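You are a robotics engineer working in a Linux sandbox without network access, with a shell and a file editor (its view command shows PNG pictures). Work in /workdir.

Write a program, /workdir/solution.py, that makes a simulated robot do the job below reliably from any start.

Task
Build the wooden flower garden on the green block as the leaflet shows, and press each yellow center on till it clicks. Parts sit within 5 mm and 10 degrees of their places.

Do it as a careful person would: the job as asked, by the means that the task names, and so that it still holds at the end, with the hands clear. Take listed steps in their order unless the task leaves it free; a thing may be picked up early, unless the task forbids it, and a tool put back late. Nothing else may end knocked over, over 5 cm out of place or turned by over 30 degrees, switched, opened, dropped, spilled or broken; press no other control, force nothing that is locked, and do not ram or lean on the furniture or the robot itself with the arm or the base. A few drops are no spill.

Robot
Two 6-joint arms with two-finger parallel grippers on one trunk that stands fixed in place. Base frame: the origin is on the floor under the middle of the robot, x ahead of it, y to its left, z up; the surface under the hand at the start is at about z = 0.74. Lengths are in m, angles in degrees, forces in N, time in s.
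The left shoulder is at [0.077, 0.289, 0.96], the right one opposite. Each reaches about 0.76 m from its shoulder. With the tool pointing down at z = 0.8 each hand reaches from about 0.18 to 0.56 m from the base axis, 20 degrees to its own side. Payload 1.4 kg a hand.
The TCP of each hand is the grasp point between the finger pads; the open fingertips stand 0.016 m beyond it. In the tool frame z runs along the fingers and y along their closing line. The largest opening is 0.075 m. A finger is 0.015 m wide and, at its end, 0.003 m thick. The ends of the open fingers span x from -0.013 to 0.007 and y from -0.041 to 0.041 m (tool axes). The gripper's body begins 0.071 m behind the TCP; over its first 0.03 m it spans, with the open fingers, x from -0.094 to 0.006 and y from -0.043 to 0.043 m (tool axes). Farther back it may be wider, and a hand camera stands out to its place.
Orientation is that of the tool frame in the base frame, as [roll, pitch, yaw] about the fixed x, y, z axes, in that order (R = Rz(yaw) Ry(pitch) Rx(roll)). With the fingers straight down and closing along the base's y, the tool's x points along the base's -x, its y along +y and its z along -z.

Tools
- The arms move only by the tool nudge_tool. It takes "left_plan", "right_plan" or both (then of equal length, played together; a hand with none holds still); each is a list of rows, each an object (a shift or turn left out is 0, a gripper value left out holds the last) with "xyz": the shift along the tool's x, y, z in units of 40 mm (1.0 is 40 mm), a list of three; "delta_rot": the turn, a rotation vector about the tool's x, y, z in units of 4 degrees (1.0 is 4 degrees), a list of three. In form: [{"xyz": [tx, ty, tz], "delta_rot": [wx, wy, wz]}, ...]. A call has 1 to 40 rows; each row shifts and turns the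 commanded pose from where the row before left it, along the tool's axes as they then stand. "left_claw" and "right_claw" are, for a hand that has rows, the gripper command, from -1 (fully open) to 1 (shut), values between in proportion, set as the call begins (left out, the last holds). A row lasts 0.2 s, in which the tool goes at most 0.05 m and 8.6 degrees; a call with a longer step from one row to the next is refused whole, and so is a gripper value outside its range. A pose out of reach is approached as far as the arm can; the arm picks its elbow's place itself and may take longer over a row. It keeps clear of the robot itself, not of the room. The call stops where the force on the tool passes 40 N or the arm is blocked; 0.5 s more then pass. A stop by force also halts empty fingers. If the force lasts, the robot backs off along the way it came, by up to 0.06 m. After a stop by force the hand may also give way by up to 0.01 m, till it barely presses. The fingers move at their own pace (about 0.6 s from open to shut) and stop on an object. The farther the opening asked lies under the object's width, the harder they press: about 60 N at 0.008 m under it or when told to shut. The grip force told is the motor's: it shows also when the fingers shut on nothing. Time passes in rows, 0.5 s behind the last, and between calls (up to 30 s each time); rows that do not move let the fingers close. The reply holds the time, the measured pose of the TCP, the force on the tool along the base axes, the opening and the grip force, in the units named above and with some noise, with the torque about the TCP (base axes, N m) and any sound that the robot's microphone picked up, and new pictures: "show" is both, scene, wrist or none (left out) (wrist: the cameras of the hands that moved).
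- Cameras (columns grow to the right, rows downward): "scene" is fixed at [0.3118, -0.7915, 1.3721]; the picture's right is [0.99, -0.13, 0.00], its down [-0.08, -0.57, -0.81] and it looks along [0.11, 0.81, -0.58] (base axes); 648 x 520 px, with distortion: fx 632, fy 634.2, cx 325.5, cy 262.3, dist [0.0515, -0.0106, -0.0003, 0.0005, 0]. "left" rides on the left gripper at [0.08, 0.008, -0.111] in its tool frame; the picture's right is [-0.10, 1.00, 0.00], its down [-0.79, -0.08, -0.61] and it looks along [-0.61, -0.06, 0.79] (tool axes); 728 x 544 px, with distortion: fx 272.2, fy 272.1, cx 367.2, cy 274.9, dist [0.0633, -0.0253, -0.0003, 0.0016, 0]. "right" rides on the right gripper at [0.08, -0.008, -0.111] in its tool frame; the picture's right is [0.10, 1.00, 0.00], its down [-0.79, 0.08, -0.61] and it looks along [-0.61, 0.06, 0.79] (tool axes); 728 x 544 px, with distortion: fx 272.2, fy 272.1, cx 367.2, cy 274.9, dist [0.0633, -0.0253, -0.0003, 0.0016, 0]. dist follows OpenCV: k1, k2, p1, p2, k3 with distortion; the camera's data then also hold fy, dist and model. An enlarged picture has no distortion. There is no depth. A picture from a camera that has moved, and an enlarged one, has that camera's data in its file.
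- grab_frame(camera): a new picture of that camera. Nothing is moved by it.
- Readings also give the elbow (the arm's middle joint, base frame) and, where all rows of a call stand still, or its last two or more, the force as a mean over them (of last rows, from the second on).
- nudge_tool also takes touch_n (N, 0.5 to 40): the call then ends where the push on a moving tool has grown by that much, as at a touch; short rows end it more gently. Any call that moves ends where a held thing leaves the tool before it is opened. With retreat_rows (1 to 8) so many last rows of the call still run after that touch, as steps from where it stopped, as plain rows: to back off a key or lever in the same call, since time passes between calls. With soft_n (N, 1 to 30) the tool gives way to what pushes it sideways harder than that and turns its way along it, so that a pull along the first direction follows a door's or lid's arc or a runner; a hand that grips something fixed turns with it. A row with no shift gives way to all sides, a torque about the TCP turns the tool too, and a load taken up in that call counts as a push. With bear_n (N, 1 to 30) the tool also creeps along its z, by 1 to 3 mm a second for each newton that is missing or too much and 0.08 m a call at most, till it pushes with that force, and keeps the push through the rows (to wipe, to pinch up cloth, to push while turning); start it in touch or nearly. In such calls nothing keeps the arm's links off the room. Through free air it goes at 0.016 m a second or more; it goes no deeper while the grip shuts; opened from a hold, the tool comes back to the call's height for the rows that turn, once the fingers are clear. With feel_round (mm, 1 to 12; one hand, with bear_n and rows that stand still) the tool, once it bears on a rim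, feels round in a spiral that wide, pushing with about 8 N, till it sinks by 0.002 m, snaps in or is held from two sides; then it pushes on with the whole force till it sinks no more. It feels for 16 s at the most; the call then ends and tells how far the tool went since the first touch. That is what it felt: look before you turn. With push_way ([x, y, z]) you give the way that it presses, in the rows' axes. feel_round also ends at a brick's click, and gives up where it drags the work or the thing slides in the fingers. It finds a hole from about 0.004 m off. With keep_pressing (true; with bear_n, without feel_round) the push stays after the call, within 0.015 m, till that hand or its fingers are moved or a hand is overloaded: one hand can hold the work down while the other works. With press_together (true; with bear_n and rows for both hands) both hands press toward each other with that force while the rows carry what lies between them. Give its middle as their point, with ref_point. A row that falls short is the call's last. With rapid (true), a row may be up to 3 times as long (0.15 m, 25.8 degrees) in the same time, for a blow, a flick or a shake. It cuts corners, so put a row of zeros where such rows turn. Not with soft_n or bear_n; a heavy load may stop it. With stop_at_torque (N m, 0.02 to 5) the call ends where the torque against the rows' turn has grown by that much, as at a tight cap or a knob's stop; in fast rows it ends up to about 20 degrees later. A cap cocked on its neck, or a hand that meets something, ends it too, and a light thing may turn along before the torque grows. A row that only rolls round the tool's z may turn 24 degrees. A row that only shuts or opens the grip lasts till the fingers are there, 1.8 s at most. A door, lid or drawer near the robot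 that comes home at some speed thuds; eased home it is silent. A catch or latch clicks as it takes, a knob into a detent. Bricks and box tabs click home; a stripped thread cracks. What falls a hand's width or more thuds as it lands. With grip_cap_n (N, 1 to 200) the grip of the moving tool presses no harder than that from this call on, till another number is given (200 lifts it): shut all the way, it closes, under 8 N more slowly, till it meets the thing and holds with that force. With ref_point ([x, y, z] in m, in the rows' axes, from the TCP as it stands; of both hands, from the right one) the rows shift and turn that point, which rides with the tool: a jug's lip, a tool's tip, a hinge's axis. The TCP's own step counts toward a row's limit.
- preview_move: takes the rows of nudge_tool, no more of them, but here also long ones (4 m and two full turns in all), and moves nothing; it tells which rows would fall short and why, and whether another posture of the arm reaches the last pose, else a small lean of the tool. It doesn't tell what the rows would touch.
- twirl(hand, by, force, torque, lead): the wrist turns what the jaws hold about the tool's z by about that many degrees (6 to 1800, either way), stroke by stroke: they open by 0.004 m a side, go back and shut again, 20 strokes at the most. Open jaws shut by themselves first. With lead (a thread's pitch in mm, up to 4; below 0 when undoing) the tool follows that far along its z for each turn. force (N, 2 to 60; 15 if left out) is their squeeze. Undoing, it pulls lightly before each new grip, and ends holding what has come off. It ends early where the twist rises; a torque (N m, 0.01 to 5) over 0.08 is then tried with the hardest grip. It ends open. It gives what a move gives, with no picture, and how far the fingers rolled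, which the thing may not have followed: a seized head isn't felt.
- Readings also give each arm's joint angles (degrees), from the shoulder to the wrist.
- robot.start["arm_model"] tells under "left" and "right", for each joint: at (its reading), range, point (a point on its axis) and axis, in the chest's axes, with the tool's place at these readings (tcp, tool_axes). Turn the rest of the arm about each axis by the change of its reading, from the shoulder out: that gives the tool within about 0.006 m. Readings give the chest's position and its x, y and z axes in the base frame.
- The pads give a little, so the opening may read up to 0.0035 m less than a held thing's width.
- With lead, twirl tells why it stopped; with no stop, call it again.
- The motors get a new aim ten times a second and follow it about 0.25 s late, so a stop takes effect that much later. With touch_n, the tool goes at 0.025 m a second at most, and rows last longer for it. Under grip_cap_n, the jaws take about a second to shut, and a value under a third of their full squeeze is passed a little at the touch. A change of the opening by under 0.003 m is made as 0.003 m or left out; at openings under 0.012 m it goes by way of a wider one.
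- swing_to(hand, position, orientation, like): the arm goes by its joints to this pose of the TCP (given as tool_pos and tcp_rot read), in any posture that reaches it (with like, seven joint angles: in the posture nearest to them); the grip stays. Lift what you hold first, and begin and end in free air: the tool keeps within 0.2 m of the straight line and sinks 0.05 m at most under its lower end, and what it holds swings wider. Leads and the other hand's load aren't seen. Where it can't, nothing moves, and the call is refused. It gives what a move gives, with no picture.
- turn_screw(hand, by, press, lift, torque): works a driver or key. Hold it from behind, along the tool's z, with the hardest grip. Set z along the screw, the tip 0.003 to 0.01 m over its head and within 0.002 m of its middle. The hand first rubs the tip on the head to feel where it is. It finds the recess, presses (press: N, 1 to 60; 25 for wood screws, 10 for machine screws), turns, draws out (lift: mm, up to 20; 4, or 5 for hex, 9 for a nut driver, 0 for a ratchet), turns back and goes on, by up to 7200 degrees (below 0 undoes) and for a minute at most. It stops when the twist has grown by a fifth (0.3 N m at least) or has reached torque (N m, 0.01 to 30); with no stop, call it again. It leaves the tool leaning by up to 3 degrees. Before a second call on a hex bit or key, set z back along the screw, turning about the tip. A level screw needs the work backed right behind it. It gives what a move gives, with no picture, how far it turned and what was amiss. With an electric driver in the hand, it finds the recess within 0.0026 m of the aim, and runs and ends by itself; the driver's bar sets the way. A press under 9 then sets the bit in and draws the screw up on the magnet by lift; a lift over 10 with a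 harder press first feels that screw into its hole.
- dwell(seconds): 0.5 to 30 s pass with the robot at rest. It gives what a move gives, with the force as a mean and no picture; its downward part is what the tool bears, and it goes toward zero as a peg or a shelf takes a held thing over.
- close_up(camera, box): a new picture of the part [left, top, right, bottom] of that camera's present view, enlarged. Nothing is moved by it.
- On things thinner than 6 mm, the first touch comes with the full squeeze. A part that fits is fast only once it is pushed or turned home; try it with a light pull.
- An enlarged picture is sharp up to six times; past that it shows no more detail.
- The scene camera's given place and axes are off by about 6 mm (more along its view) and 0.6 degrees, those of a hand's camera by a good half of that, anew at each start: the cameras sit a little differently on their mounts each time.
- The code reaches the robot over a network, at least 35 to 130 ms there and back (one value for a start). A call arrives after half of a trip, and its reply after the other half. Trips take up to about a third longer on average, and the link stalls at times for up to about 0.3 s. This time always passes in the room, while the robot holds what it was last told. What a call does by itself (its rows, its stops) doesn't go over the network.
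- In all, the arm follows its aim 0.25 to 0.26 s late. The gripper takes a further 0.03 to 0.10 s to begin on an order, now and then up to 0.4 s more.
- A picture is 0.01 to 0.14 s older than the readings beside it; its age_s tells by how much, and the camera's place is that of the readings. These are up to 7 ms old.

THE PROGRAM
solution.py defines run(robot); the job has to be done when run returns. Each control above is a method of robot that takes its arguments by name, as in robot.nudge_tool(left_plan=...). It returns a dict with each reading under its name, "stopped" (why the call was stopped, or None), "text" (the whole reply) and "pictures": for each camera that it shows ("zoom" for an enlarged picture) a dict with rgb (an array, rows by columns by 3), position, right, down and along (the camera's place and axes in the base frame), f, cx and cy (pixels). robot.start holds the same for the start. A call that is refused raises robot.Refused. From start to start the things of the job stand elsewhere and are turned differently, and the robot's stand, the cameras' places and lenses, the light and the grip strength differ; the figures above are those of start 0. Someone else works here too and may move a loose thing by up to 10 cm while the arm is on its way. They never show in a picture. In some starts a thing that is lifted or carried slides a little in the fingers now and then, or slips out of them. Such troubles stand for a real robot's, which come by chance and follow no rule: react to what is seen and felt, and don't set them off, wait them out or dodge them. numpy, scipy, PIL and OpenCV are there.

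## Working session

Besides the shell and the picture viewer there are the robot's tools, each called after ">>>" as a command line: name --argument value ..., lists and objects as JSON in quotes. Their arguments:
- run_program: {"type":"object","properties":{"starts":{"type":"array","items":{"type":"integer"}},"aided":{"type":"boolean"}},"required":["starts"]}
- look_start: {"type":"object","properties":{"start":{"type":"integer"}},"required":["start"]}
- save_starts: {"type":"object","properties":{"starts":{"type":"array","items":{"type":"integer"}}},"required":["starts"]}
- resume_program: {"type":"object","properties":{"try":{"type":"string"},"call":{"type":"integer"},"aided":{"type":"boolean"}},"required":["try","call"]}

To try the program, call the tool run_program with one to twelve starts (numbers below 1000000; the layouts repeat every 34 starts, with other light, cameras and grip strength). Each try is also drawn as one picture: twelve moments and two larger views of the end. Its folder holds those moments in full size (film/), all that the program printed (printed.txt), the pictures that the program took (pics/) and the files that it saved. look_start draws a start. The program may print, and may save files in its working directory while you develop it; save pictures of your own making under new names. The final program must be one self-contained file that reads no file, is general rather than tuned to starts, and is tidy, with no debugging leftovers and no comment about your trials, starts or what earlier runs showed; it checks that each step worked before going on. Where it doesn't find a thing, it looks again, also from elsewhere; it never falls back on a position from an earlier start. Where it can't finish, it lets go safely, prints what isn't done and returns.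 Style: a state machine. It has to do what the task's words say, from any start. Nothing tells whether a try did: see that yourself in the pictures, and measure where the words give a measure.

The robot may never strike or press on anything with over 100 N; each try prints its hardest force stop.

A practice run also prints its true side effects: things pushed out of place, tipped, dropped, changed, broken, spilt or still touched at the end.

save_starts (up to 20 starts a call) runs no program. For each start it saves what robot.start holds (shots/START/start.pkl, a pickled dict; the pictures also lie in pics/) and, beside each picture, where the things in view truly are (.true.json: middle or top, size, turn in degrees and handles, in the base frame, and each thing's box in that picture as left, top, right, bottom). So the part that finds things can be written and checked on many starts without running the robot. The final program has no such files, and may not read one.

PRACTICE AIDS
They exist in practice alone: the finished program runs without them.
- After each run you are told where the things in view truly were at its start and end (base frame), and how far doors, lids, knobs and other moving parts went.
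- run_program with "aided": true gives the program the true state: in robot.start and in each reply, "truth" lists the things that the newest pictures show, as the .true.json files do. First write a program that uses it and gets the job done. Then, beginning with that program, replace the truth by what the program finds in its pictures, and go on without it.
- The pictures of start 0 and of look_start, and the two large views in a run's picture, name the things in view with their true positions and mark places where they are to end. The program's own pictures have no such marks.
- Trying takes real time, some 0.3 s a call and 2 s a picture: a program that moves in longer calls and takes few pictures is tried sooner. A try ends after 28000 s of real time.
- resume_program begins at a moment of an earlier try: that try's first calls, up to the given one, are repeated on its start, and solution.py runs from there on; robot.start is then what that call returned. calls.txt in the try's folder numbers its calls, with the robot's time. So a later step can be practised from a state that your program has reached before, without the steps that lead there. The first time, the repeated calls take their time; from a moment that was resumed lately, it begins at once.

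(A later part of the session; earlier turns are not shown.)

```bash
cd /workdir && cat src/h_plan.py
```

```text
# --------------------------------------------------------------------------
# Planning: grips, ways through the air, and spots to set a part down between
# --------------------------------------------------------------------------

PAD, HOVER, ARM_RADIUS = 10 * MM, 45 * MM, 55 * MM
LEANS = np.array([-34, -26, -17, -8, 0, 8, 15, 22, 29, 35, 41]) * DEG
STEEP_LEANS = np.array([-127, -90, -72, -56, -48, -41, 48, 55, 63, 72, 90, 142]) * DEG
PRESS_FORCE = 30
NEVER, RELAY_COST = 1000.0, 4.0

Way = collections.namedtuple('Way', 'cost hand grip T')
Haul = collections.namedtuple('Haul', 'cost part hand grip spot')


class Grip:
    """The tool's pose T in a part's frame, for a part that lies at a pose of its own.

    To straddle is to open wide enough to pass a blossom.
    """

    def __init__(self, hold, lean, shape, lying, straddle=False):
        pads, heading, width, _ = hold
        turn, tilt = tool_turn(heading * DEG, lean), np.copysign(tilt_of(lying), lean)
        tilt *= abs(tilt) > 45 * DEG
        height = (np.array(pads) - shape.points / MM) @ lying[2, :3]
        dip = 6 * np.cos(lean - tilt) + 5.5 * abs(np.sin(lean - tilt))  # of the fingertips' corner, in mm
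        rise = dip - min(6, height.max() - 2) if tilt else dip - 6
        self.T = pose((pads - rise * tool_turn(heading * DEG, tilt)[:, 2]) * MM - turn[:, 2] * PAD, turn)
        self.width, self.lean = width * MM, lean
        self.wide, self.slack = (min(max(width + more, 64 * straddle) * MM, FULL_OPENING) for more in (18, 9))


def equal_poses(thing, T):
    count = thing.kind.symmetry
    return [T @ pose(turn=rot_z(2 * np.pi * k / count)) for k in range(count)]


def nearest_equal(thing, T, wish):
    return min(equal_poses(thing, T), key=lambda same: norm(same - wish))


class Space:
    """The room a hand has among some things, given as clouds of points.

    The leaflet leans back somewhere behind the parts and is not measured, so
    reaching past the far edge of the ground that they cover counts as a risk.
    """

    def __init__(self, clouds, ground):
        self.points = np.vstack([TRUNK, *clouds])
        self.tall = self.points[self.points[:, 2] > TABLE + 0.06]
        self.lanes = np.arange(-0.8, 0.8, 0.02)
        aside = np.maximum(np.abs(self.lanes[:, None] - ground[:, 1]) - 0.06, 0)
        self.edge = (ground[:, 0] - 0.3 * aside).max(1)

    def gap(self, shape, T, floor=0.0):
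        return shape.gap(apply(inv(T), self.points[self.points[:, 2] > floor + 3 * MM] if floor else self.points))

    def arm_gap(self, hand, q):
        """How far the forearm and the wrist stay from the things."""
        joints, gaps = arm_chain(q, hand.side)[0], []
        for start, link in zip(joints[1:3], np.diff(joints[1:], axis=0)):
            shares = np.clip((self.tall - start) @ link / (link @ link), 0, 1)
            gaps.append(norm(self.tall - start - np.outer(shares, link), axis=1).min() - ARM_RADIUS)
        return min(gaps)

    def overreach(self, shape, T):
        x, y, z = apply(T, shape.corners).T
        return max((x - np.interp(y, self.lanes, self.edge) - 0.35 * (z - TABLE)).max(), 0)

    def cost(self, hand, T, opening, rise, force=0, floor=TABLE):
        """How awkward it is to come straight down to T from that far above, and to press there."""
        shape, error = finger_shape(round(opening / MM), True), hand.told @ inv(hand.world())
        heights = apply(T, shape.corners)[:, 2] - floor
        if heights.min() < 0.5 * MM:
            return NEVER
        if leeway(inverse(error @ T, hand.side)) < 0:
            return NEVER
        postures = [hand.posture(shifted(T, up * UP), 1) for up in (0, rise)]
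        room = min(map(leeway, postures))
        if room < 3 * DEG:
            return NEVER
        if force:
            postures += [postures[0] + push_torques(postures[0], hand.side, 2 * PAD * UP, -force * UP) / STIFFNESS]
            room = min(room, leeway(postures[-1]) + 6 * DEG)
        gap = min(body_gap(shape, forward(q, hand.side)) for q in postures)
        if gap < 2 * MM or room < 3 * DEG:
            return NEVER
        gap = min(gap, heights[shape.corners[:, 2] < 0].min(), self.arm_gap(hand, postures[0]),
                  *(self.gap(shape, shifted(T, up * UP), floor) for up in np.linspace(0, 1.5 * rise, 4)))
        if gap < 2 * MM:
            return NEVER
        twisted = (postures[0][4] - np.pi / 2) ** 2 + 0.2 * postures[0][5] ** 2
        wary = sum(3 * np.exp(-norm((mishap - T) * [5, 5, 5, 25]) ** 2 / 4) for mishap in hand.mishaps)
        blind = 6 * (self.gap(SIGHTLINE, shifted(T, (rise - 0.02) * UP)) < 0)
        return (6 * np.exp(-room / (9 * DEG)) + 8 * np.exp(-gap / (5 * MM)) + twisted + wary + blind
                + (self.overreach(shape, T) / (20 * MM)) ** 2)

    def best(self, hand, part, T, grip, step=None):
        """The handiest way among a part's poses that look the same as T: on the table, or at a step's goal."""
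        floor = TABLE if part.packed or part.placed else apply(T, part.shape.points)[:, 2].min()
        how = (grip.slack, step.depth + 0.02, step.force) if step else (grip.wide, HOVER, 0, floor)
        way = min((Way(self.cost(hand, same @ grip.T, *how), hand, grip, same) for same in equal_poses(part, T)),
                  key=COST)
        if part.placed and self.gap(finger_shape(round(grip.width / MM), True), way.T @ grip.T) < 2 * MM:
            return way._replace(cost=NEVER)
        return way

    def route(self, hand, goal, load):
        """Postures that lead to the goal posture over everything, or None."""
        error = inv(hand.told) @ hand.world()
        solids = [(hand.shape, error)] + ([(load.shape, error @ load.local)] if load else [])

        def room(q):
            T = forward(q, hand.side)
            gap = min(min(self.gap(shape, T @ at), apply(T @ at, shape.corners)[:, 2].min() - TABLE)
                      for shape, at in solids)
            gap = min(gap, self.arm_gap(hand, q) + 0.008, body_gap(hand.shape, T) + 0.008)
            return gap, self.overreach(hand.shape, T @ error)

        def leg(a, b, ends):
            start, end = forward(a, hand.side), forward(b, hand.side)
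            length = norm(start[:3, 3] - end[:3, 3]) + 0.12 * np.abs(a - b).max()
            risk = 0.0
            for q in np.linspace(a, b, int(length / 0.012) + 3)[1:]:
                gap, over = room(q)
                place = forward(q, hand.side)[:3, 3]
                least = min(0.016, *(near - 0.002 + 0.1 * norm(place - at) for at, near, _ in ends))
                if gap < least:
                    return NEVER
                risk = max(risk, 8 * (0.03 - gap) * (least == 0.016), 8 * (over - max(far for *_, far in ends)))
            return length + risk

        def stations(q):
            T = forward(q, hand.side)
            inward = unit((shoulder(hand.side) - T[:3, 3]) * [1, 1, 0])
            shifts = [up * UP + back * inward for up in (0.04, 0.09, 0.14, 0.19, 0.25, 0.31) for back in (0, 0.06, 0.14)
                      if back < up] + [[0.04, 0, up] for up in (0.04, 0.09, 0.14, 0.19) if T[0, 3] < 0.3]
            raised = [inverse(shifted(T, shift), hand.side) for shift in shifts]
            return [q] + [station for station in raised if leeway(station) > 2 * DEG]

        ends = [(forward(q, hand.side)[:3, 3], *room(q)) for q in (hand.q, goal)]
        outs, ins = ([(leg(station, q, ends) if station is not q else 0, station) for station in stations(q)]
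                     for q in (hand.q, goal))
        best, path = NEVER, None
        for (out, a), (back, b) in sorted(itertools.product(outs, ins), key=lambda pair: pair[0][0] + pair[1][0]):
            if out + back + 0.12 * np.abs(a - b).max() < best:
                cost = out + back + leg(a, b, ends)
                if cost < best:
                    best, path = cost, [a] * (a is not hand.q) + [b] * (b is not goal) + [goal]
        return path


class Step:
    """One part of the leaflet: its kind, what it goes onto, where (mm), and how deep (mm).

    Once a part is on, the verdict on how it sits is 'good', 'askew', or None until it has been seen.
    """

    def __init__(self, name, base, place, depth):
        self.name, self.base, self.seat, self.depth = name, base, at_mm(*place), depth * MM
        self.gates = [(self.depth, 2 if base.name == 'lawn' else 1)]  # heights where it may stick, and tries at each
        self.gates += [(42 * MM, 6)] * (name == 'leaf')  # the shoulder below the stem's thin tip
        self.force = PRESS_FORCE * (name == 'center')
        self.part, self.verdict = None, None
        self.hauls = self.searches = self.looks = self.doubts = 0

    def goal(self):
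        return self.base.world() @ self.seat

    def play(self):
        """The covariance of where the part may lie once it is on."""
        if self.base.name == 'lawn':
            return spread([0.3, 0.3, 0.1], [1.5, 0.2, 0.2] if self.name == 'fence' else [2, 2, 0])
        return spread([0.3, 0.3, 0.2], [1, 1, 0 if self.name == 'center' else 12])


def leaflet(things):
    named = {thing.name: thing for thing in things}
    lawn, stems = named['lawn'], [(named[size + ' stem'], STEM_HEIGHTS[size]) for size in ('short', 'middling', 'long')]
    return [Step('fence', lawn, (*FENCE_SLOT, -HOLE_DEPTH), HOLE_DEPTH),
            Step('toadstool', lawn, (*TOADSTOOL_HOLE, -HOLE_DEPTH), HOLE_DEPTH),
            *(Step(size + ' stem', lawn, (*STEM_HOLES[size], -HOLE_DEPTH), HOLE_DEPTH)
              for size in ('long', 'middling', 'short')),
            *(Step('leaf', stem, (0, 0, height - 60), 60) for stem, height in stems),
            *(Step(colour + ' blossom', stem, (0, 0, height - 18), 18)
              for colour, (stem, height) in zip(('pink', 'red', 'purple'), stems)),
            *(Step('center', stem, (0, 0, height - 9), 9) for stem, height in stems)]


def room_for(part, things, done=(), onto=None):
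    """The space among all things but the part, as it is now or as it will be when some steps are done.

    What is on the stem that the part goes onto stays below it.  Until the holder is found, its stems may be anywhere.
    """
    found = [thing for thing in things if thing.found and not isinstance(thing.parent, Hand)]
    ground = np.vstack([[0.42, 0, TABLE], *(apply(thing.world(), thing.shape.corners) for thing in found)])
    below = [thing for thing in found if onto not in (None, things[0]) and thing.parent is onto]
    clouds = [thing.cloud() for thing in found if thing not in (part, *below) and not (done and thing.packed)]
    goals = {things[0].name: things[0].world()}
    for step in done:
        goals[step.name] = goals[step.base.name] @ step.seat
        if step.base is not onto:
            clouds.append(apply(goals[step.name], KINDS[step.name].shape.cloud))
    if not things[1].found and any(thing.packed for thing in things):
        clouds.append(SEARCH_GRID[::8, ::8].reshape(-1, 3) + (TABLE + 0.18) * UP)
    return Space(clouds, ground)


def ways(space, hands, part, T, step=None):
    """For every hand and grip, the best way to come down on a part at T, or to put it on at a step's goal."""
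    straddle = part.placed and part.name == 'leaf'
    leans = np.r_[LEANS, STEEP_LEANS] if straddle or not part.upright else LEANS
    for hand, hold, lean in itertools.product(hands, part.kind.holds, leans):
        way = space.best(hand, part, T, Grip(hold, lean, part.shape, part.world(), straddle), step)
        poor_view = ((lean - 8 * DEG) / (20 * DEG)) ** 2 + 6 * (lean < -20 * DEG)
        yield way._replace(cost=way.cost + (poor_view + hold.cost) * bool(step))


def spots(part, things):
    """Free places on the table amid the things, the most central and roomy first."""
    found = [thing for thing in things if thing.found]
    hull = ConvexHull(np.vstack([apply(thing.world(), thing.shape.corners)[:, :2] for thing in found]))
    others = cKDTree(np.vstack([thing.cloud()[:, :2] for thing in found if thing is not part]))
    grid = SEARCH_GRID[::10, :440:10].reshape(-1, 3)[:, :2]
    inside = -(grid @ hull.equations[:, :2].T + hull.equations[:, 2]).max(1)
    room = others.query(grid)[0] - part.shape.radius
    cost = norm(grid - [0.36, -0.04], axis=1) - 3 * np.minimum(room, 0.045) - 3 * np.minimum(inside, 0.02)
    return [grid[k] for k in np.argsort(cost) if room[k] > 0.015 and inside[k] > 0][:14]


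def suits(T, part, way):
    """Whether a grip keeps the hand off the table when the part lies at T."""
    corners = apply(way.grip.T, finger_shape(round(way.grip.wide / MM), True).corners)
    return way.cost < NEVER and any(apply(same, corners)[:, 2].min() > TABLE for same in equal_poses(part, T))


def settled(T):
    """Where a part comes to rest that is set down at T: from a moderate tilt it rocks upright."""
    return pose([*T[:2, 3], TABLE], rot_z(yaw_of(T))) if 15 * DEG < tilt_of(T) < 30 * DEG else T


def relay(part, picks, places, now, later, things, limit):
    """The cheapest haul under a limit to a spot, by one of the picks now and then by one of the places' grips."""
    best, picks, places = Haul(limit, part, None, None, None), sorted(picks, key=COST), sorted(places, key=COST)
    for rest in part.kind.rests[:1] if part.upright else part.rests:
        firsts = [way for way in picks if suits(rest.T, part, way)][:3]
        seconds = [way for way in places if suits(settled(rest.T), part, way)][:3]
        yaws = np.arange(0, 2 * np.pi / rest.symmetry, 22.5 * DEG)
        for spot, yaw in itertools.product(spots(part, things), yaws):
            if not (firsts and seconds) or best.cost < firsts[0].cost + seconds[0].cost + RELAY_COST + 0.5:
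                break
            T = pose([*spot, 0], rot_z(yaw)) @ rest.T
            first = min((way._replace(cost=way.cost + now.best(way.hand, part, T, way.grip).cost) for way in firsts),
                        key=COST)
            if first.cost + RELAY_COST < best.cost:
                second = min(way.cost + later.best(way.hand, part, settled(T), way.grip).cost for way in seconds)
                best = min(best, Haul(first.cost + second + RELAY_COST, part, first.hand, first.grip, T), key=COST)
    return best if best.hand else None


def plan(step, part, hands, things):
    """The cheapest haul: straight to the part's place, or to a spot where it can be gripped anew."""
    space = room_for(part, things)
    picks = list(ways(space, hands, part, part.handy()))
    places = list(ways(room_for(part, things, onto=step.base), hands, part, step.goal(), step))
    best = min((Haul(pick.cost + place.cost, part, pick.hand, pick.grip, None) for pick, place in zip(picks, places)),
               key=COST)
    return relay(part, picks, places, space, space, things, best.cost) or best


def plan_straightening(step, hands, things):
    """The cheapest grip by which to turn a part that sits askew."""
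    space, part, hauls = room_for(step.part, things), step.part, []
    for way in ways(space, hands, part, part.world()):
        after = space.cost(way.hand, nearest_equal(part, step.goal(), way.T) @ way.grip.T, way.grip.slack, HOVER)
        hauls.append(Haul(way.cost + after, part, way.hand, way.grip, None))
    return min(hauls, key=COST)


def plan_ahead(steps, part, hands, things):
    """A haul that gets a part out from behind the flowers before they stand, if that pays."""
    last = max(number for number, step in enumerate(steps) if step.name == part.name)
    now, later = room_for(part, things), room_for(part, things, steps[:last])
    picks, hemmed = (list(ways(space, hands, part, part.world())) for space in (now, later))
    if min(hemmed, key=COST).cost < min(picks, key=COST).cost + 2.5:
        return None
    stem = next(step for step in steps if step.name == steps[last].base.name)
    there = room_for(part, things, steps[:last], steps[last].base)
    places = ways(there, hands, part, stem.goal() @ steps[last].seat, steps[last])
    return relay(part, picks, places, now, later, things, NEVER)


def clear_share(eye, points, colour, others):
    """The share of some points of a colour that an eye can make out among other solids."""
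    hidden = np.zeros(len(points), bool)
    for shape, T in others:
        hidden |= shape.hides(apply(inv(T), eye), apply(inv(T), points), 2 * MM, colour)
    return 1 - hidden.mean()


def in_view(hand, T, thing):
    """The share of a thing that the camera can make out from a pose of the tool."""
    marks = apply(thing.world(), thing.shape.core(thing.kind.colour))
    return clear_share(apply(T, hand.camera.local[:3, 3]), marks, thing.kind.colour, solids(hand.things, thing))


def sight_poses(hand, step, T):
    """Tool poses above and beside T, best first, that show both the held part's foot and the mouth that it is at."""
    part, space = hand.load, room_for(hand.load, hand.things)
    others = solids(hand.things, part, step.base)
    around = box((-4, 4), (-4, 4), (-3, 3)) * MM
    mouth = apply(step.goal(), around + step.depth * UP)
    axes = np.array([np.cross(T[:3, 1], UP), T[:3, 1], UP])
    poses = []
    for offset in np.array(list(itertools.product((0, 14, 28), (0, -16, 16), (14, 28)))) * MM:
        tool = shifted(T, offset @ axes)
        eye, held = apply(tool, hand.camera.local[:3, 3]), tool @ part.local
        clear = (2 * clear_share(eye, mouth, step.base.kind.colour, others + [(part.shape, held), (hand.shape, tool)])
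                 + clear_share(eye, apply(held, around), part.kind.colour, others + [(step.base.shape, step.base.world())]))
        cost = min(space.cost(hand, tool, hand.opening, 0), NEVER) / 2 - 8 * clear + norm(offset) / (15 * MM)
        if cost < NEVER / 4 and space.gap(part.shape, held) > 6 * MM:
            poses.append((cost, tool))
    return [tool for _, tool in sorted(poses, key=COST)]


def vantages(hands, thing, things):
    """Hands and tool poses, best first, from which the camera looks at a thing from near by."""
    space, middle = room_for(None, things), apply(thing.world(), thing.shape.middle)
    poses = []
    for hand, heading, up, back in itertools.product(hands, np.arange(-80, 81, 40) * DEG, (0.06, 0.1, 0.15), (1, -1)):
        T = pose(middle + up * UP + rot_z(heading) @ [-0.3 * up * back, 0, 0], tool_turn(heading, 12 * DEG * back))
        cost = space.cost(hand, T, FULL_OPENING, 0.02)
        if cost < NEVER and space.gap(hand.shape, T) > 0.015:
            poses.append((cost / 2 - 6 * in_view(hand, T, thing) + up / 0.05 + hand.parked - back, hand, T))
    return [(hand, T) for _, hand, T in sorted(poses, key=COST)]
```

```bash
cd /workdir && cat src/i_crew.py src/j_machine.py | head -420
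```

```text
# --------------------------------------------------------------------------
# What a hand can do
# --------------------------------------------------------------------------

IN_FINGERS = spread([2, 0.3, 2], [0.8, 2.5, 0.8])


class Setback(Exception):
    """Something did not go as planned."""


class Worker(Hand):
    """A hand that moves, looks and grips among the things."""

    def __init__(self, robot, belief, name, things):
        super().__init__(robot, belief, name)
        self.things, self.load, self.parked = things, None, False

    @property
    def holding(self):
        return self.squeeze > 10 and self.opening > 2 * MM

    def reach(self, T):
        q = self.posture(T)
        if q is None or leeway(q) < -2 * DEG:
            raise Setback('out of reach')
        return q

    def move(self, path, stride, free=True, **options):
        self.parked, self.burden = False, np.zeros(6)
        done = self.follow(path, stride, free, **options)
        if self.load and not self.holding:
            raise Setback(f'the {self.load.name} has slipped out of the fingers')
        if not done:
            raise Setback('the hand ran into something')

    def travel(self, goal, **options):
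        """Go to a posture over everything."""
        if self.adrift:
            self.adrift = False
            self.resync()
        path = room_for(self.load, self.things).route(self, goal, self.load)
        if not path:
            raise Setback('there is no free way')
        self.move(path, 0.04, **options)

    def park(self):
        if not self.parked:
            self.travel(inverse(pose([0.26, -0.38 * self.side, 1.04], tool_turn(0, 15 * DEG)), self.side))
            self.parked = True

    def glide(self, T, stride=0.02, free=False, **options):
        """Go straight to a true pose nearby."""
        here = self.world()
        step = pose_twist(inv(here) @ T)
        shares = np.linspace(0, 1, int(max(norm(step[:3]) / 0.025, norm(step[3:]) / (6 * DEG))) + 2)[1:]
        self.move([self.reach(between(here, T, share)) for share in shares], stride, free, **options)

    def lift(self, height, **options):
        self.glide(shifted(self.world(), height * UP), **options)

    def withdraw(self):
        """Rise in one plain row, which also works after a stop and close to the trunk."""
        for ahead in (0, 0.02):
            if self.send([shifted(self.aim, [ahead, 0, 0.035])], 1):
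                break
        self.burden = np.zeros(6)

    def settle(self, T, above):
        """Come down on T from a pose above it, every joint with a run-up, which makes it stop true."""
        near = self.reach(T)
        run_up = self.reach(above) - near
        self.move([near + np.copysign(np.maximum(np.abs(run_up), 0.6 * DEG), run_up)], 0.02)
        self.move([near], 0.005)

    def bear(self, T, force, **options):
        """Stay at T and push the held part with a force, by leading each joint as its softness needs."""
        torques = push_torques(self.q, self.side, self.load.local[:3, 3], force)
        friction = self.lag.mean(0) + np.tanh(torques / 0.5) * (self.lag[1] - self.lag[0]) / 2
        self.burden = -torques
        target = forward(self.reach(T) + friction + torques / STIFFNESS, self.side)
        step = pose_twist(inv(self.aim) @ target)
        rows = int(max(norm(step[:3]) / 0.005, norm(step[3:]) / (2 * DEG))) + 1
        return self.send([between(self.aim, target, (k + 1) / rows) for k in range(rows)], 1, **options)

    def claw(self, opening):
        return {self.name + '_claw': 1 - 2 * opening / FULL_OPENING}

    def fingers(self, opening, **options):
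        self.send([], 4, **self.claw(opening), **options)

    def view(self):
        """The picture that came with the last move, else a new one."""
        pictures = self.reply['pictures']
        if self.name not in pictures:
            pictures.update(self.robot.grab_frame(camera=self.name)['pictures'])
        return View(self, pictures[self.name], self.things)

    def close_up(self, wide, points):
        """An enlarged view of some points of the base frame."""
        picture = wide.picture
        pixels = picture.project(apply(inv(self.camera.world()), points))
        size = np.array([picture.width, picture.height])
        half = size * np.clip(((np.ptp(pixels, axis=0) + 24) / size).max(), 1 / 6, 0.6) / 2
        middle = np.clip((pixels.min(0) + pixels.max(0)) / 2, half, size - half)
        box = np.r_[middle - half, middle + half].round().astype(int).tolist()
        view = View(self, self.robot.close_up(camera=self.name, box=box)['pictures']['zoom'], self.things)
        self.told = view.picture.told @ inv(picture.told) @ self.told
        self.arrive(inverse(self.told, self.side))
        return view

    def see_load(self, view, share=1.0):
        """Fit the held part.  It is taken to have slid only if that explains the picture clearly better."""
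        self.loosen(0.1)
        still, cov = view.fit(self.load, 3), self.belief.cov.copy()
        self.loosen(share)
        slid = view.fit(self.load, 18, least=0.85 if self.load.name == 'fence' else None)
        if still and not (slid and slid.count > 1.1 * still.count + 2):
            self.belief.cov = cov
            return view.accept(self.load, still)
        return view.accept(self.load, slid)

    def loosen(self, share=1.0):
        """Allow for the held part having slid between the pads."""
        lever = carry(inv(pose(PAD * UP)) @ self.load.local)
        swivel = carry(pose(-apply(inv(self.load.local), PAD * UP)))[:, 5] * self.load.kind.swivel * DEG
        self.load.doubt((lever @ IN_FINGERS @ lever.T + np.outer(swivel, swivel)) * share ** 2)

# --------------------------------------------------------------------------
# The state machine
# --------------------------------------------------------------------------

NAMES = ('lawn', 'holder', 'long stem', 'middling stem', 'short stem', 'fence', 'pink blossom', 'purple blossom',
         'red blossom', 'toadstool', 'leaf', 'leaf', 'leaf', 'center', 'center', 'center')

PATIENCE = 30  # setbacks

# After misses at a mouth the aim goes a little off: along the line of sight, where pictures are least sure, and across.
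DITHER = np.array([(0, 0), (0, 0), (1, 0), (-1, 0), (0, 0.9), (0, -0.9), (1.9, 0), (-1.9, 0)]) * MM

# Where to look round from: the hand, its x and y, heading and lean.  The first round is always made.
FIRST_ROUND = (('right', 0.24, -0.14, 0, 10), ('right', 0.24, -0.26, 0, 0), ('right', 0.36, -0.32, 20, 0),
               ('right', 0.36, -0.20, -40, 10), ('right', 0.44, -0.20, 0, 10),
               ('left', 0.24, -0.02, 0, 10), ('left', 0.36, 0.04, -20, 10), ('left', 0.36, 0.28, -80, 0))
SECOND_ROUND = (('left', 0.36, 0.22, 40, 0), ('left', 0.28, 0.28, -80, 0), ('left', 0.24, 0.04, 0, 0),
                ('right', 0.44, -0.26, 0, 20), ('right', 0.40, -0.26, -60, 30), ('right', 0.32, -0.44, 40, 0))


class Gardener:
    """Each state is a method that does its piece of work, checks it, and returns the next state."""

    def __init__(self, robot):
        belief = Belief()
        self.refusal = robot.Refused
        self.things = [Thing(belief, name) for name in NAMES]
        self.lawn, self.holder, self.steps = *self.things[:2], leaflet(self.things)
        self.hands = {name: Worker(robot, belief, name, self.things) for name in ('right', 'left')}
        self.hand, self.step, self.haul, self.part = self.hands['right'], self.steps[0], None, None
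        self.target = np.eye(4)  # the tool pose that the hand is bound for
        self.origin = np.eye(4)  # where the held part was picked up
        self.turn = 0.0  # which of the part's equal poses it is put on in
        self.aside = np.zeros(3)  # how far off its seat it is aimed
        self.sights = self.blind = self.misses = self.setbacks = 0
        self.in_the_way, self.inspected, self.trouble = [], False, None

    def run(self, state):
        while state:
            try:
                state = state()
            except (Setback, self.refusal) as trouble:
                self.trouble, self.setbacks = str(trouble), self.setbacks + 1
                state = self.recover if self.setbacks < PATIENCE + 6 else None

    # Helpers

    def use(self, hand):
        """Only one hand works at a time; the other waits at its own side."""
        for other in self.hands.values():
            if other is not hand and not other.parked:
                self.hand = other
                other.park()
        self.hand = hand

    def able_hands(self):
        return [hand for hand in self.hands.values() if hand.has_bearings]

    def look_from(self, name, x, y, heading, lean):
        self.use(self.hands[name])
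        T = pose([x, y, 0.99], tool_turn(heading * DEG, lean * DEG))
        self.hand.travel(inverse(T, self.hand.side), show='wrist')
        self.hand.view().review()

    def flower(self, step):
        """The done steps whose parts move when this step's part is touched: a stem and all that is on it."""
        root = step.part if step.base is self.lawn else step.base
        return [other for other in self.steps if other.part and root in (other.part, other.base)]

    def unsettle(self, step):
        """Allow for a stem having toppled to another side of its hole, and for what is on it having turned."""
        for other in self.flower(step):
            turn = rot_z(yaw_of(other.part.local))
            other.part.put(other.base, other.seat @ pose(turn=turn), other.play())

    def glance(self, view, step):
        for other in self.flower(step):
            view.glance(other.part)

    def grasp_pose(self):
        part, grip = self.part, self.haul.grip
        way = room_for(part, self.things).best(self.hand, part, part.handy(), grip)
        self.target = way.T @ grip.T
        return self.target if way.cost < NEVER else None

    def tool_at(self, up):
        """Where the tool has to be for the held part to be so far above its goal."""
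        goal = self.haul.spot if self.haul.spot is not None else self.step.goal()
        if self.haul.spot is not None:
            return shifted(goal @ pose(turn=rot_z(self.turn)), up * UP) @ inv(self.part.local)
        return goal @ pose(up * UP + self.aside, rot_z(self.turn)) @ inv(self.part.local)

    def offset(self):
        """Where the held part's foot is from the seat that it is aimed at, along the seat's axes."""
        return apply(inv(self.step.goal()), self.part.world()[:3, 3]) - self.aside

    def take_aim(self):
        heading = yaw_of(inv(self.step.goal()) @ self.hand.world())
        self.aside = rot_z(heading)[:, :2] @ DITHER[self.misses % len(DITHER)]

    def meeting(self):
        """Points around the held part's foot and around the mouth that it goes to."""
        foot = self.part.shape.points[self.part.shape.points[:, 2] < 0.02]
        mouth = box((-9, 9), (-9, 9), (-20 * (self.step.base is not self.lawn), 0)) * MM + self.step.depth * UP
        return np.vstack([apply(self.part.world(), foot), apply(self.step.goal(), mouth)])

    def hover(self, gate, tolerances):
        """Come down to just over a gate, again and again until lined up.  False if something is in the way."""
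        inner = gate < self.step.depth
        for allowed in np.array(tolerances) * MM + 0.3 * MM * inner:
            offset = self.offset()
            if norm(offset[:2]) < allowed and gate + 0.8 * MM < offset[2] < gate + 6.5 * MM:
                break
            self.hand.settle(self.tool_at(gate + 3.2 * MM), self.tool_at(gate + (10 if inner else 13) * MM))
            if self.offset()[2] > gate + 10 * MM:
                return False
        return True

    def sink(self, height):
        """Lower the held part to a height above its seat.  False if it does not get there."""
        self.hand.glide(self.tool_at(height), 0.004)
        return self.offset()[2] < max(height + 3.2 * MM, 6 * MM)

    def get_through(self, gate, tries):
        """Line up over a gate and sink through it, with a new aim after each miss."""
        for _ in range(tries):
            if self.hover(gate, (0.6, 0.6, 0.7, 0.8, 1.0, 1.3)) and self.sink(gate - 5.5 * MM):
                return True
            self.misses += 1
            self.take_aim()
        return False

    def take_up(self, haul):
        self.haul, self.part, self.aside = haul, haul.part, np.zeros(3)
        self.sights = self.blind = self.misses = 0
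        return self.approach

    # States

    def survey(self):
        for vantage in FIRST_ROUND + SECOND_ROUND:
            if vantage in FIRST_ROUND or not all(thing.found for thing in self.things):
                self.look_from(*vantage)
        self.in_the_way = [thing for thing in self.things if thing.name in {step.name for step in self.steps[5:]}]
        return self.choose

    def prepare(self):
        """Move a part while it can still be reached, if the flowers would hem it in."""
        part = self.in_the_way.pop()
        haul = part.found and self.lawn.found and plan_ahead(self.steps, part, self.able_hands(), self.things)
        return self.take_up(haul) if haul else self.choose

    def choose(self):
        """See to the parts that are on, then take up the next step with the part and grip that suit it best."""
        unseen = [step for step in self.steps if step.part and not step.verdict and step.looks < 4]
        askew = [step for step in self.steps[::-1] if step.verdict == 'askew' and step.hauls < 6]
        undone = [step for step in self.steps if not step.part][:1]
        if self.setbacks >= PATIENCE:
            return self.finish
        if self.in_the_way:
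            return self.prepare
        if unseen:
            self.step = unseen[-1]
            return self.inspect
        if not askew and not undone and not self.inspected:
            self.inspected = True
            for step in self.steps:
                step.verdict, step.looks = None, 0
            return self.choose
        self.step = step = next(iter(askew + undone), None)
        if not step or step.hauls >= 9 or step.searches >= 3:
            return self.finish
        step.hauls += 1
        if step.part:
            hauls = [plan_straightening(step, self.able_hands(), self.things)]
        else:
            hauls = [plan(step, thing, self.able_hands(), self.things) for thing in self.things
                     if thing.name == step.name and thing.found and not thing.placed]
        if not hauls or min(hauls, key=COST).cost >= NEVER:
            return self.choose if step.part else self.search
        return self.take_up(min(hauls, key=COST))

    def search(self):
        """Look everywhere for the step's part.  If that has been in vain before, it may have fallen over."""
        self.step.searches += 1
        sought = [thing for thing in self.things if thing.name == self.step.name and not thing.placed]
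        for thing in sought:
            if self.step.searches > 1 and not thing.found:
                thing.lose()
        for vantage in FIRST_ROUND + SECOND_ROUND:
            self.look_from(*vantage)
            if any(thing.certain for thing in sought):
                break
        return self.choose

    def approach(self):
        """Hover over the part, or else where it shows well, and see exactly where it is now."""
        self.use(self.haul.hand)
        hand, part, T = self.hand, self.part, self.grasp_pose()
        if T is None:
            return self.choose
        T = shifted(T, HOVER * UP)
        if in_view(hand, T, part) < 0.5 and not part.placed:
            T = next((other for _, other in vantages([hand], part, self.things) if in_view(hand, other, part) > 0.7), T)
        hand.travel(hand.reach(T), show='wrist', **hand.claw(self.haul.grip.wide))
        before, view = part.world(), hand.view()
        part.stir()
        view.review()
        if not part.found or norm(part.world()[:3, 3] - before[:3, 3]) > 0.02:
            return self.choose
        part.stir()
        if part.placed:
            self.unsettle(self.step)
            self.glance(view, self.step)
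        close = hand.close_up(view, apply(part.world(), part.shape.corners))
        if not (close.find(part) if part.fallen else close.observe(part, 12) or part.placed):
            part.forget()
            raise Setback(f'the {part.name} cannot be made out')
        return self.grip

    def grip(self):
        """Come down, see that the part still lies between the fingers, and shut them."""
        hand, part, grip, T = self.hand, self.part, self.haul.grip, self.grasp_pose()
        if T is None:
            return self.choose
        if norm((hand.world() - shifted(T, HOVER * UP)) * [1, 1, 1, 10]) > 0.5:
            hand.travel(hand.reach(shifted(T, HOVER * UP)))
        hand.glide(shifted(T, (HOVER - 8 * MM) * UP), free=True)
        for _ in range(3):
            if norm((hand.world() - T)[:2, 3]) > 2 * MM:
                hand.settle(shifted(T, (HOVER - 8 * MM) * UP), shifted(T, HOVER * UP))
        hand.glide(T, 0.007)
        miss = (hand.world() - T)[:3, 3]
        if miss[2] > 1.5 * MM or norm(miss) > 3 * MM:
            hand.glide(shifted(T, -0.6 * miss), 0.004)
        view = hand.view()
        sight, coloured = view.filled(part)
        if not (view.observe(part, 3) or view.fit(part, least=0.35) or coloured > 0.5 or sight < 0.2 or part.placed):
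            part.forget()
            raise Setback(f'the {part.name} is no longer there')
        T = nearest_equal(part, part.handy(), T @ inv(grip.T)) @ grip.T
        hand.fingers(0)
        if not -4.5 * MM < hand.opening - grip.width < 3 * MM:
            raise Setback(f'the fingers missed the {part.name}')
        miss = pose_twist(inv(hand.world()) @ T) * [1, 0, 1, 0, 1, 0]  # the pads square up the rest
        self.origin = part.handy()
        part.put(hand, twist_pose(miss) @ inv(grip.T), np.zeros((6, 6)))
        hand.load, packed, part.packed, part.fallen = part, part.packed, False, False
        hand.loosen(0.5)
        if part.placed:
            return self.straighten
        if packed:  # it would jam in the holder unless it stands upright
            foot = apply(part.world(), HOLE_DEPTH / 2 * MM * UP) - (HOLE_DEPTH / 2 - 2) * MM * UP
            hand.glide(pose(foot, rot_z(yaw_of(part.world()))) @ inv(part.local), 0.004)
            hand.lift(HOLE_DEPTH * MM, stride=0.006)
            self.holder.stir(3, 3)
        hand.lift(HOVER - packed * HOLE_DEPTH * MM)
        return self.carry

    def carry(self):
        """Bring the part to where the camera sees both it and what it goes onto."""
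        hand, part, step, grip, spot = self.hand, self.part, self.step, self.haul.grip, self.haul.spot
        if spot is None:
            goal = step.goal()
            way = room_for(part, self.things, onto=step.base).best(hand, part, goal, grip, step)
        else:
            goal, way = spot, room_for(part, self.things).best(hand, part, spot, grip)
        self.target, self.turn = way.T @ grip.T, yaw_of(inv(goal) @ way.T)
        poses = sight_poses(hand, step, self.tool_at(step.depth)) if spot is None else [self.tool_at(0.03)]
        self.sights += 1
        if way.cost >= NEVER or not poses or self.sights > 10:
            return self.put_away if spot is None else self.let_go
        hand.travel(hand.reach(poses[self.blind % min(len(poses), 6)]), show='wrist')
        return self.sight if spot is None else self.set_down

    def sight(self):
        """Measure the held part and what it goes onto in the same pictures."""
        hand, part, step = self.hand, self.part, self.step
        view, expected = hand.view(), step.goal()
        self.unsettle(step)
        if not view.take_bearings(self.lawn):
            raise Setback('the lawn is not in sight')
        if norm(step.goal()[:3, 3] - expected[:3, 3]) > 0.02:
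            return self.carry
        if self.blind:
            hand.see_load(view, 1 + min(self.blind, 3))
        self.glance(view, step)
        close = hand.close_up(view, self.meeting())
        held = hand.see_load(close)
        riders = [other.part for other in self.flower(step) if 'blossom' in other.name]
        riders = [close.observe(rider, 6) for rider in riders]
```

```bash
cd /workdir && cat src/i_crew.py src/j_machine.py | tail -n +421
```

```text
        base = close.observe(step.base, 15)
        if not held or 'stem' in part.name and not held.confirms(np.zeros(3), 4.2 * MM):
            self.blind += 1
            return self.carry
        tip = (step.seat[2, 3] + step.depth) * UP
        if step.base is not self.lawn and not any(riders) and not (base and base.confirms(tip, 2.9 * MM)):
            self.blind += 1
            return self.carry
        for thing in [part] + [other.part for other in self.flower(step)]:
            view.observe(thing, 3)
        tips = apply(inv(part.local), finger_shape(round(hand.opening / MM), False).corners)
        slid = tips[:, 2].min() < -1.0 * MM and step.force or tilt_of(self.haul.grip.T @ part.local) > 20 * DEG
        return self.put_away if slid else self.line_up

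    def line_up(self):
        """Hold the part just over the mouth, and make sure of it in a last look."""
        hand, part, step = self.hand, self.part, self.step
        self.hover(step.depth, (1.0, 1.5))
        view = hand.view()
        hand.loosen(0.15)
        if not view.accept(self.lawn, view.fit(self.lawn, 2, least=0.5)) and view.filled(self.lawn)[0] > 0.4:
            return self.back_out
        close = hand.close_up(view, self.meeting())
        if not close.accept(part, close.fit(part, 3, least=part.kind.support - 0.1)):
            return self.back_out
        close.observe(step.base, 3)
        for other in self.flower(step):
            (close if 'blossom' in other.name else view).observe(other.part, 2)
        return self.enter

    def enter(self):
        """Lower the part bit by bit, and feel from how far it sinks whether it goes on."""
        step, last = self.step, 3 * MM if self.step.force else -0.7 * MM
        self.hand.clicks = 0
        for gate, tries in step.gates:
            if gate < step.depth and not self.sink(gate + 3.2 * MM) or not self.get_through(gate, tries):
                return self.back_out
        heights = gate - np.array([11.5, 21, 31]) * MM
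        if not all(self.sink(height) for height in [*heights[heights > last + 2 * MM], last]):
            return self.back_out
        return self.press if step.force else self.release

    def back_out(self):
        """Lift the part clear, to measure everything afresh from another side."""
        self.hand.glide(self.tool_at(self.step.depth + 14 * MM), 0.01)
        self.hand.loosen(0.4)
        self.blind += 1
        return self.carry

    def press(self):
        """Press a center on along its stem, harder and harder, until it clicks."""
        hand, along = self.hand, -self.step.goal()[:3, 2]
        force = 0
        while force < 37 and not hand.clicks:
            force += 3
            if not hand.bear(self.tool_at(self.offset()[2] - 0.6 * MM), force * along):
                break
        for force in np.linspace(force * (not hand.adrift), 0, 4)[1:]:
            hand.bear(self.tool_at(self.offset()[2] + 1.2 * MM), force * along)
        return self.release if hand.clicks else self.back_out

    def straighten(self):
        """Turn a part that sits askew about its stem, and put it down on its seat."""
        hand, part, period = self.hand, self.part, 2 * np.pi / self.part.kind.symmetry
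        hand.see_load(hand.view())
        yaw, height, arc = yaw_of(inv(self.step.goal()) @ part.world()), max(self.offset()[2], 0.3 * MM), []
        for self.turn in np.linspace(yaw, round(yaw / period) * period, 6)[1:]:
            arc.append(hand.reach(self.tool_at(height)))
        hand.move(arc, 0.006, free=False)
        hand.glide(self.tool_at(-0.3 * MM), 0.004)
        return self.release

    def release(self):
        hand, part, step = self.hand, self.part, self.step
        hand.fingers(self.haul.grip.slack)
        part.put(step.base, step.seat, step.play())
        hand.load, hand.burden, part.placed, step.part = None, np.zeros(6), True, part
        for other in self.flower(step):
            other.verdict, other.looks, other.doubts = None, 0, 0
        hand.lift(max(step.depth + 0.015, HOVER), show='wrist')
        return self.check

    def inspect(self):
        """Go and look at a part that is on, from a new side each time."""
        step = self.step
        poses = vantages(self.able_hands(), step.part, self.things)
        step.looks += 1
        if not poses:
            return self.choose
        hand, T = poses[(step.looks - 1) * 2 % len(poses)]
        self.use(hand)
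        hand.travel(hand.reach(T), show='wrist', **hand.claw(FULL_OPENING))
        return self.check

    def check(self):
        """Judge how the step's part sits, and all else that shares its stem."""
        hand, steps = self.hand, self.flower(self.step)
        view = hand.view()
        self.unsettle(self.step)
        if not view.take_bearings(self.lawn):
            return self.choose
        self.glance(view, self.step)
        parts = [apply(step.part.world(), step.part.shape.corners) for step in steps[len(steps) > 1:]]
        close = hand.close_up(view, np.vstack(parts))
        view.observe(steps[0].part, 6)
        for step in steps[::-1]:
            part = step.part
            part.doubt(spread([0, 0, 2], 0))
            if close.observe(part, 12):
                error = pose_twist(inv(step.seat) @ part.local)
                turned = abs(wrap(error[5], 2 * np.pi / part.kind.symmetry)) > 6 * DEG and part.kind.symmetry < ROUND
                high = error[2] > 3.5 * MM and not step.force  # a center has clicked
                step.verdict, step.doubts = 'askew' if turned or high else 'good', 0
            elif len(steps) > 1 and step is steps[0]:
                step.verdict = steps[1].verdict and 'good'
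            else:
                sight, coloured = view.filled(part)
                step.doubts += sight > 0.5 and coloured < 0.25
                if step.doubts >= 2:
                    step.part, step.verdict = None, None
                    part.lose()
        return self.choose

    def put_away(self):
        """Give up on this grip, and choose a place for the part: where it came from, or else a free spot."""
        hand, part, space = self.hand, self.part, room_for(self.part, self.things)
        hand.mishaps.append(self.target)
        places = [pose([*spot, 0], rot_z(yaw * DEG)) @ rest.T for rest in part.kind.rests + part.kind.tumbles
                  for spot in spots(part, self.things) for yaw in range(0, 360 // rest.symmetry, 45)]
        options = (space.best(hand, part, T, self.haul.grip) for T in [self.origin] + places)
        way = next((way for way in options if way.cost < 12 and space.gap(part.shape, way.T) > -HOLE_DEPTH * MM), None)
        self.haul = self.haul._replace(spot=way.T if way else self.origin)
        self.sights, self.setbacks = 0, self.setbacks + 1
        return self.carry if way else self.let_go

    def set_down(self):
        """Put the part on its spot."""
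        hand, part, spot = self.hand, self.part, self.haul.spot
        view = hand.view()
        view.review()
        hand.see_load(hand.close_up(view, apply(part.world(), part.shape.corners)))
        hand.settle(self.tool_at(0.021), self.tool_at(0.03))
        hand.glide(self.tool_at(-1.5 * MM), 0.006)
        hand.fingers(self.haul.grip.wide)
        hand.load, part.fallen = None, bool(part.kind.tumbles) and tilt_of(spot) > 15 * DEG
        part.lay(settled(spot), 3, 5)
        if part.name in HOLDER_PLACES and part.upright:
            part.eyes, part.packed = [], True
        hand.lift(HOVER)
        return self.choose

    def let_go(self):
        """With nowhere to put the part, lower it onto whatever is below and open the fingers."""
        hand, part = self.hand, self.hand.load
        drop = part.cloud()[:, 2].min() - TABLE
        hand.send([shifted(hand.aim, -down * UP) for down in np.arange(0.005, drop + 0.006, 0.005)], touch_n=8)
        hand.fingers(self.haul.grip.wide)
        hand.load, part.placed, part.fallen = None, False, True
        part.lay(part.world(), 10, 10)
        hand.withdraw()
        return self.choose

    def recover(self):
        """Get clear, and go on from what the hand still holds."""
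        hand, part = self.hand, self.hand.load
        if part and not hand.holding:
            hand.load = None
            part.lose()
            part.lay(pose([*part.world()[:2, 3], TABLE]))
        else:
            hand.mishaps.append(self.target)
        if hand.squeeze > 10 and not hand.load:
            hand.fingers(self.haul.grip.wide)
        if hand.world()[2, 3] < 0.98:
            hand.withdraw()
        if hand.load:
            return self.carry if self.setbacks < PATIENCE else self.let_go
        hand.view().review()
        return self.choose

    def finish(self):
        for hand in self.hands.values():
            self.hand = hand
            hand.park()
        for step in self.steps:
            if step.verdict != 'good':
                print('not done:', step.name, step.verdict)


def run(robot):
    gardener = Gardener(robot)
    gardener.run(gardener.survey)
```

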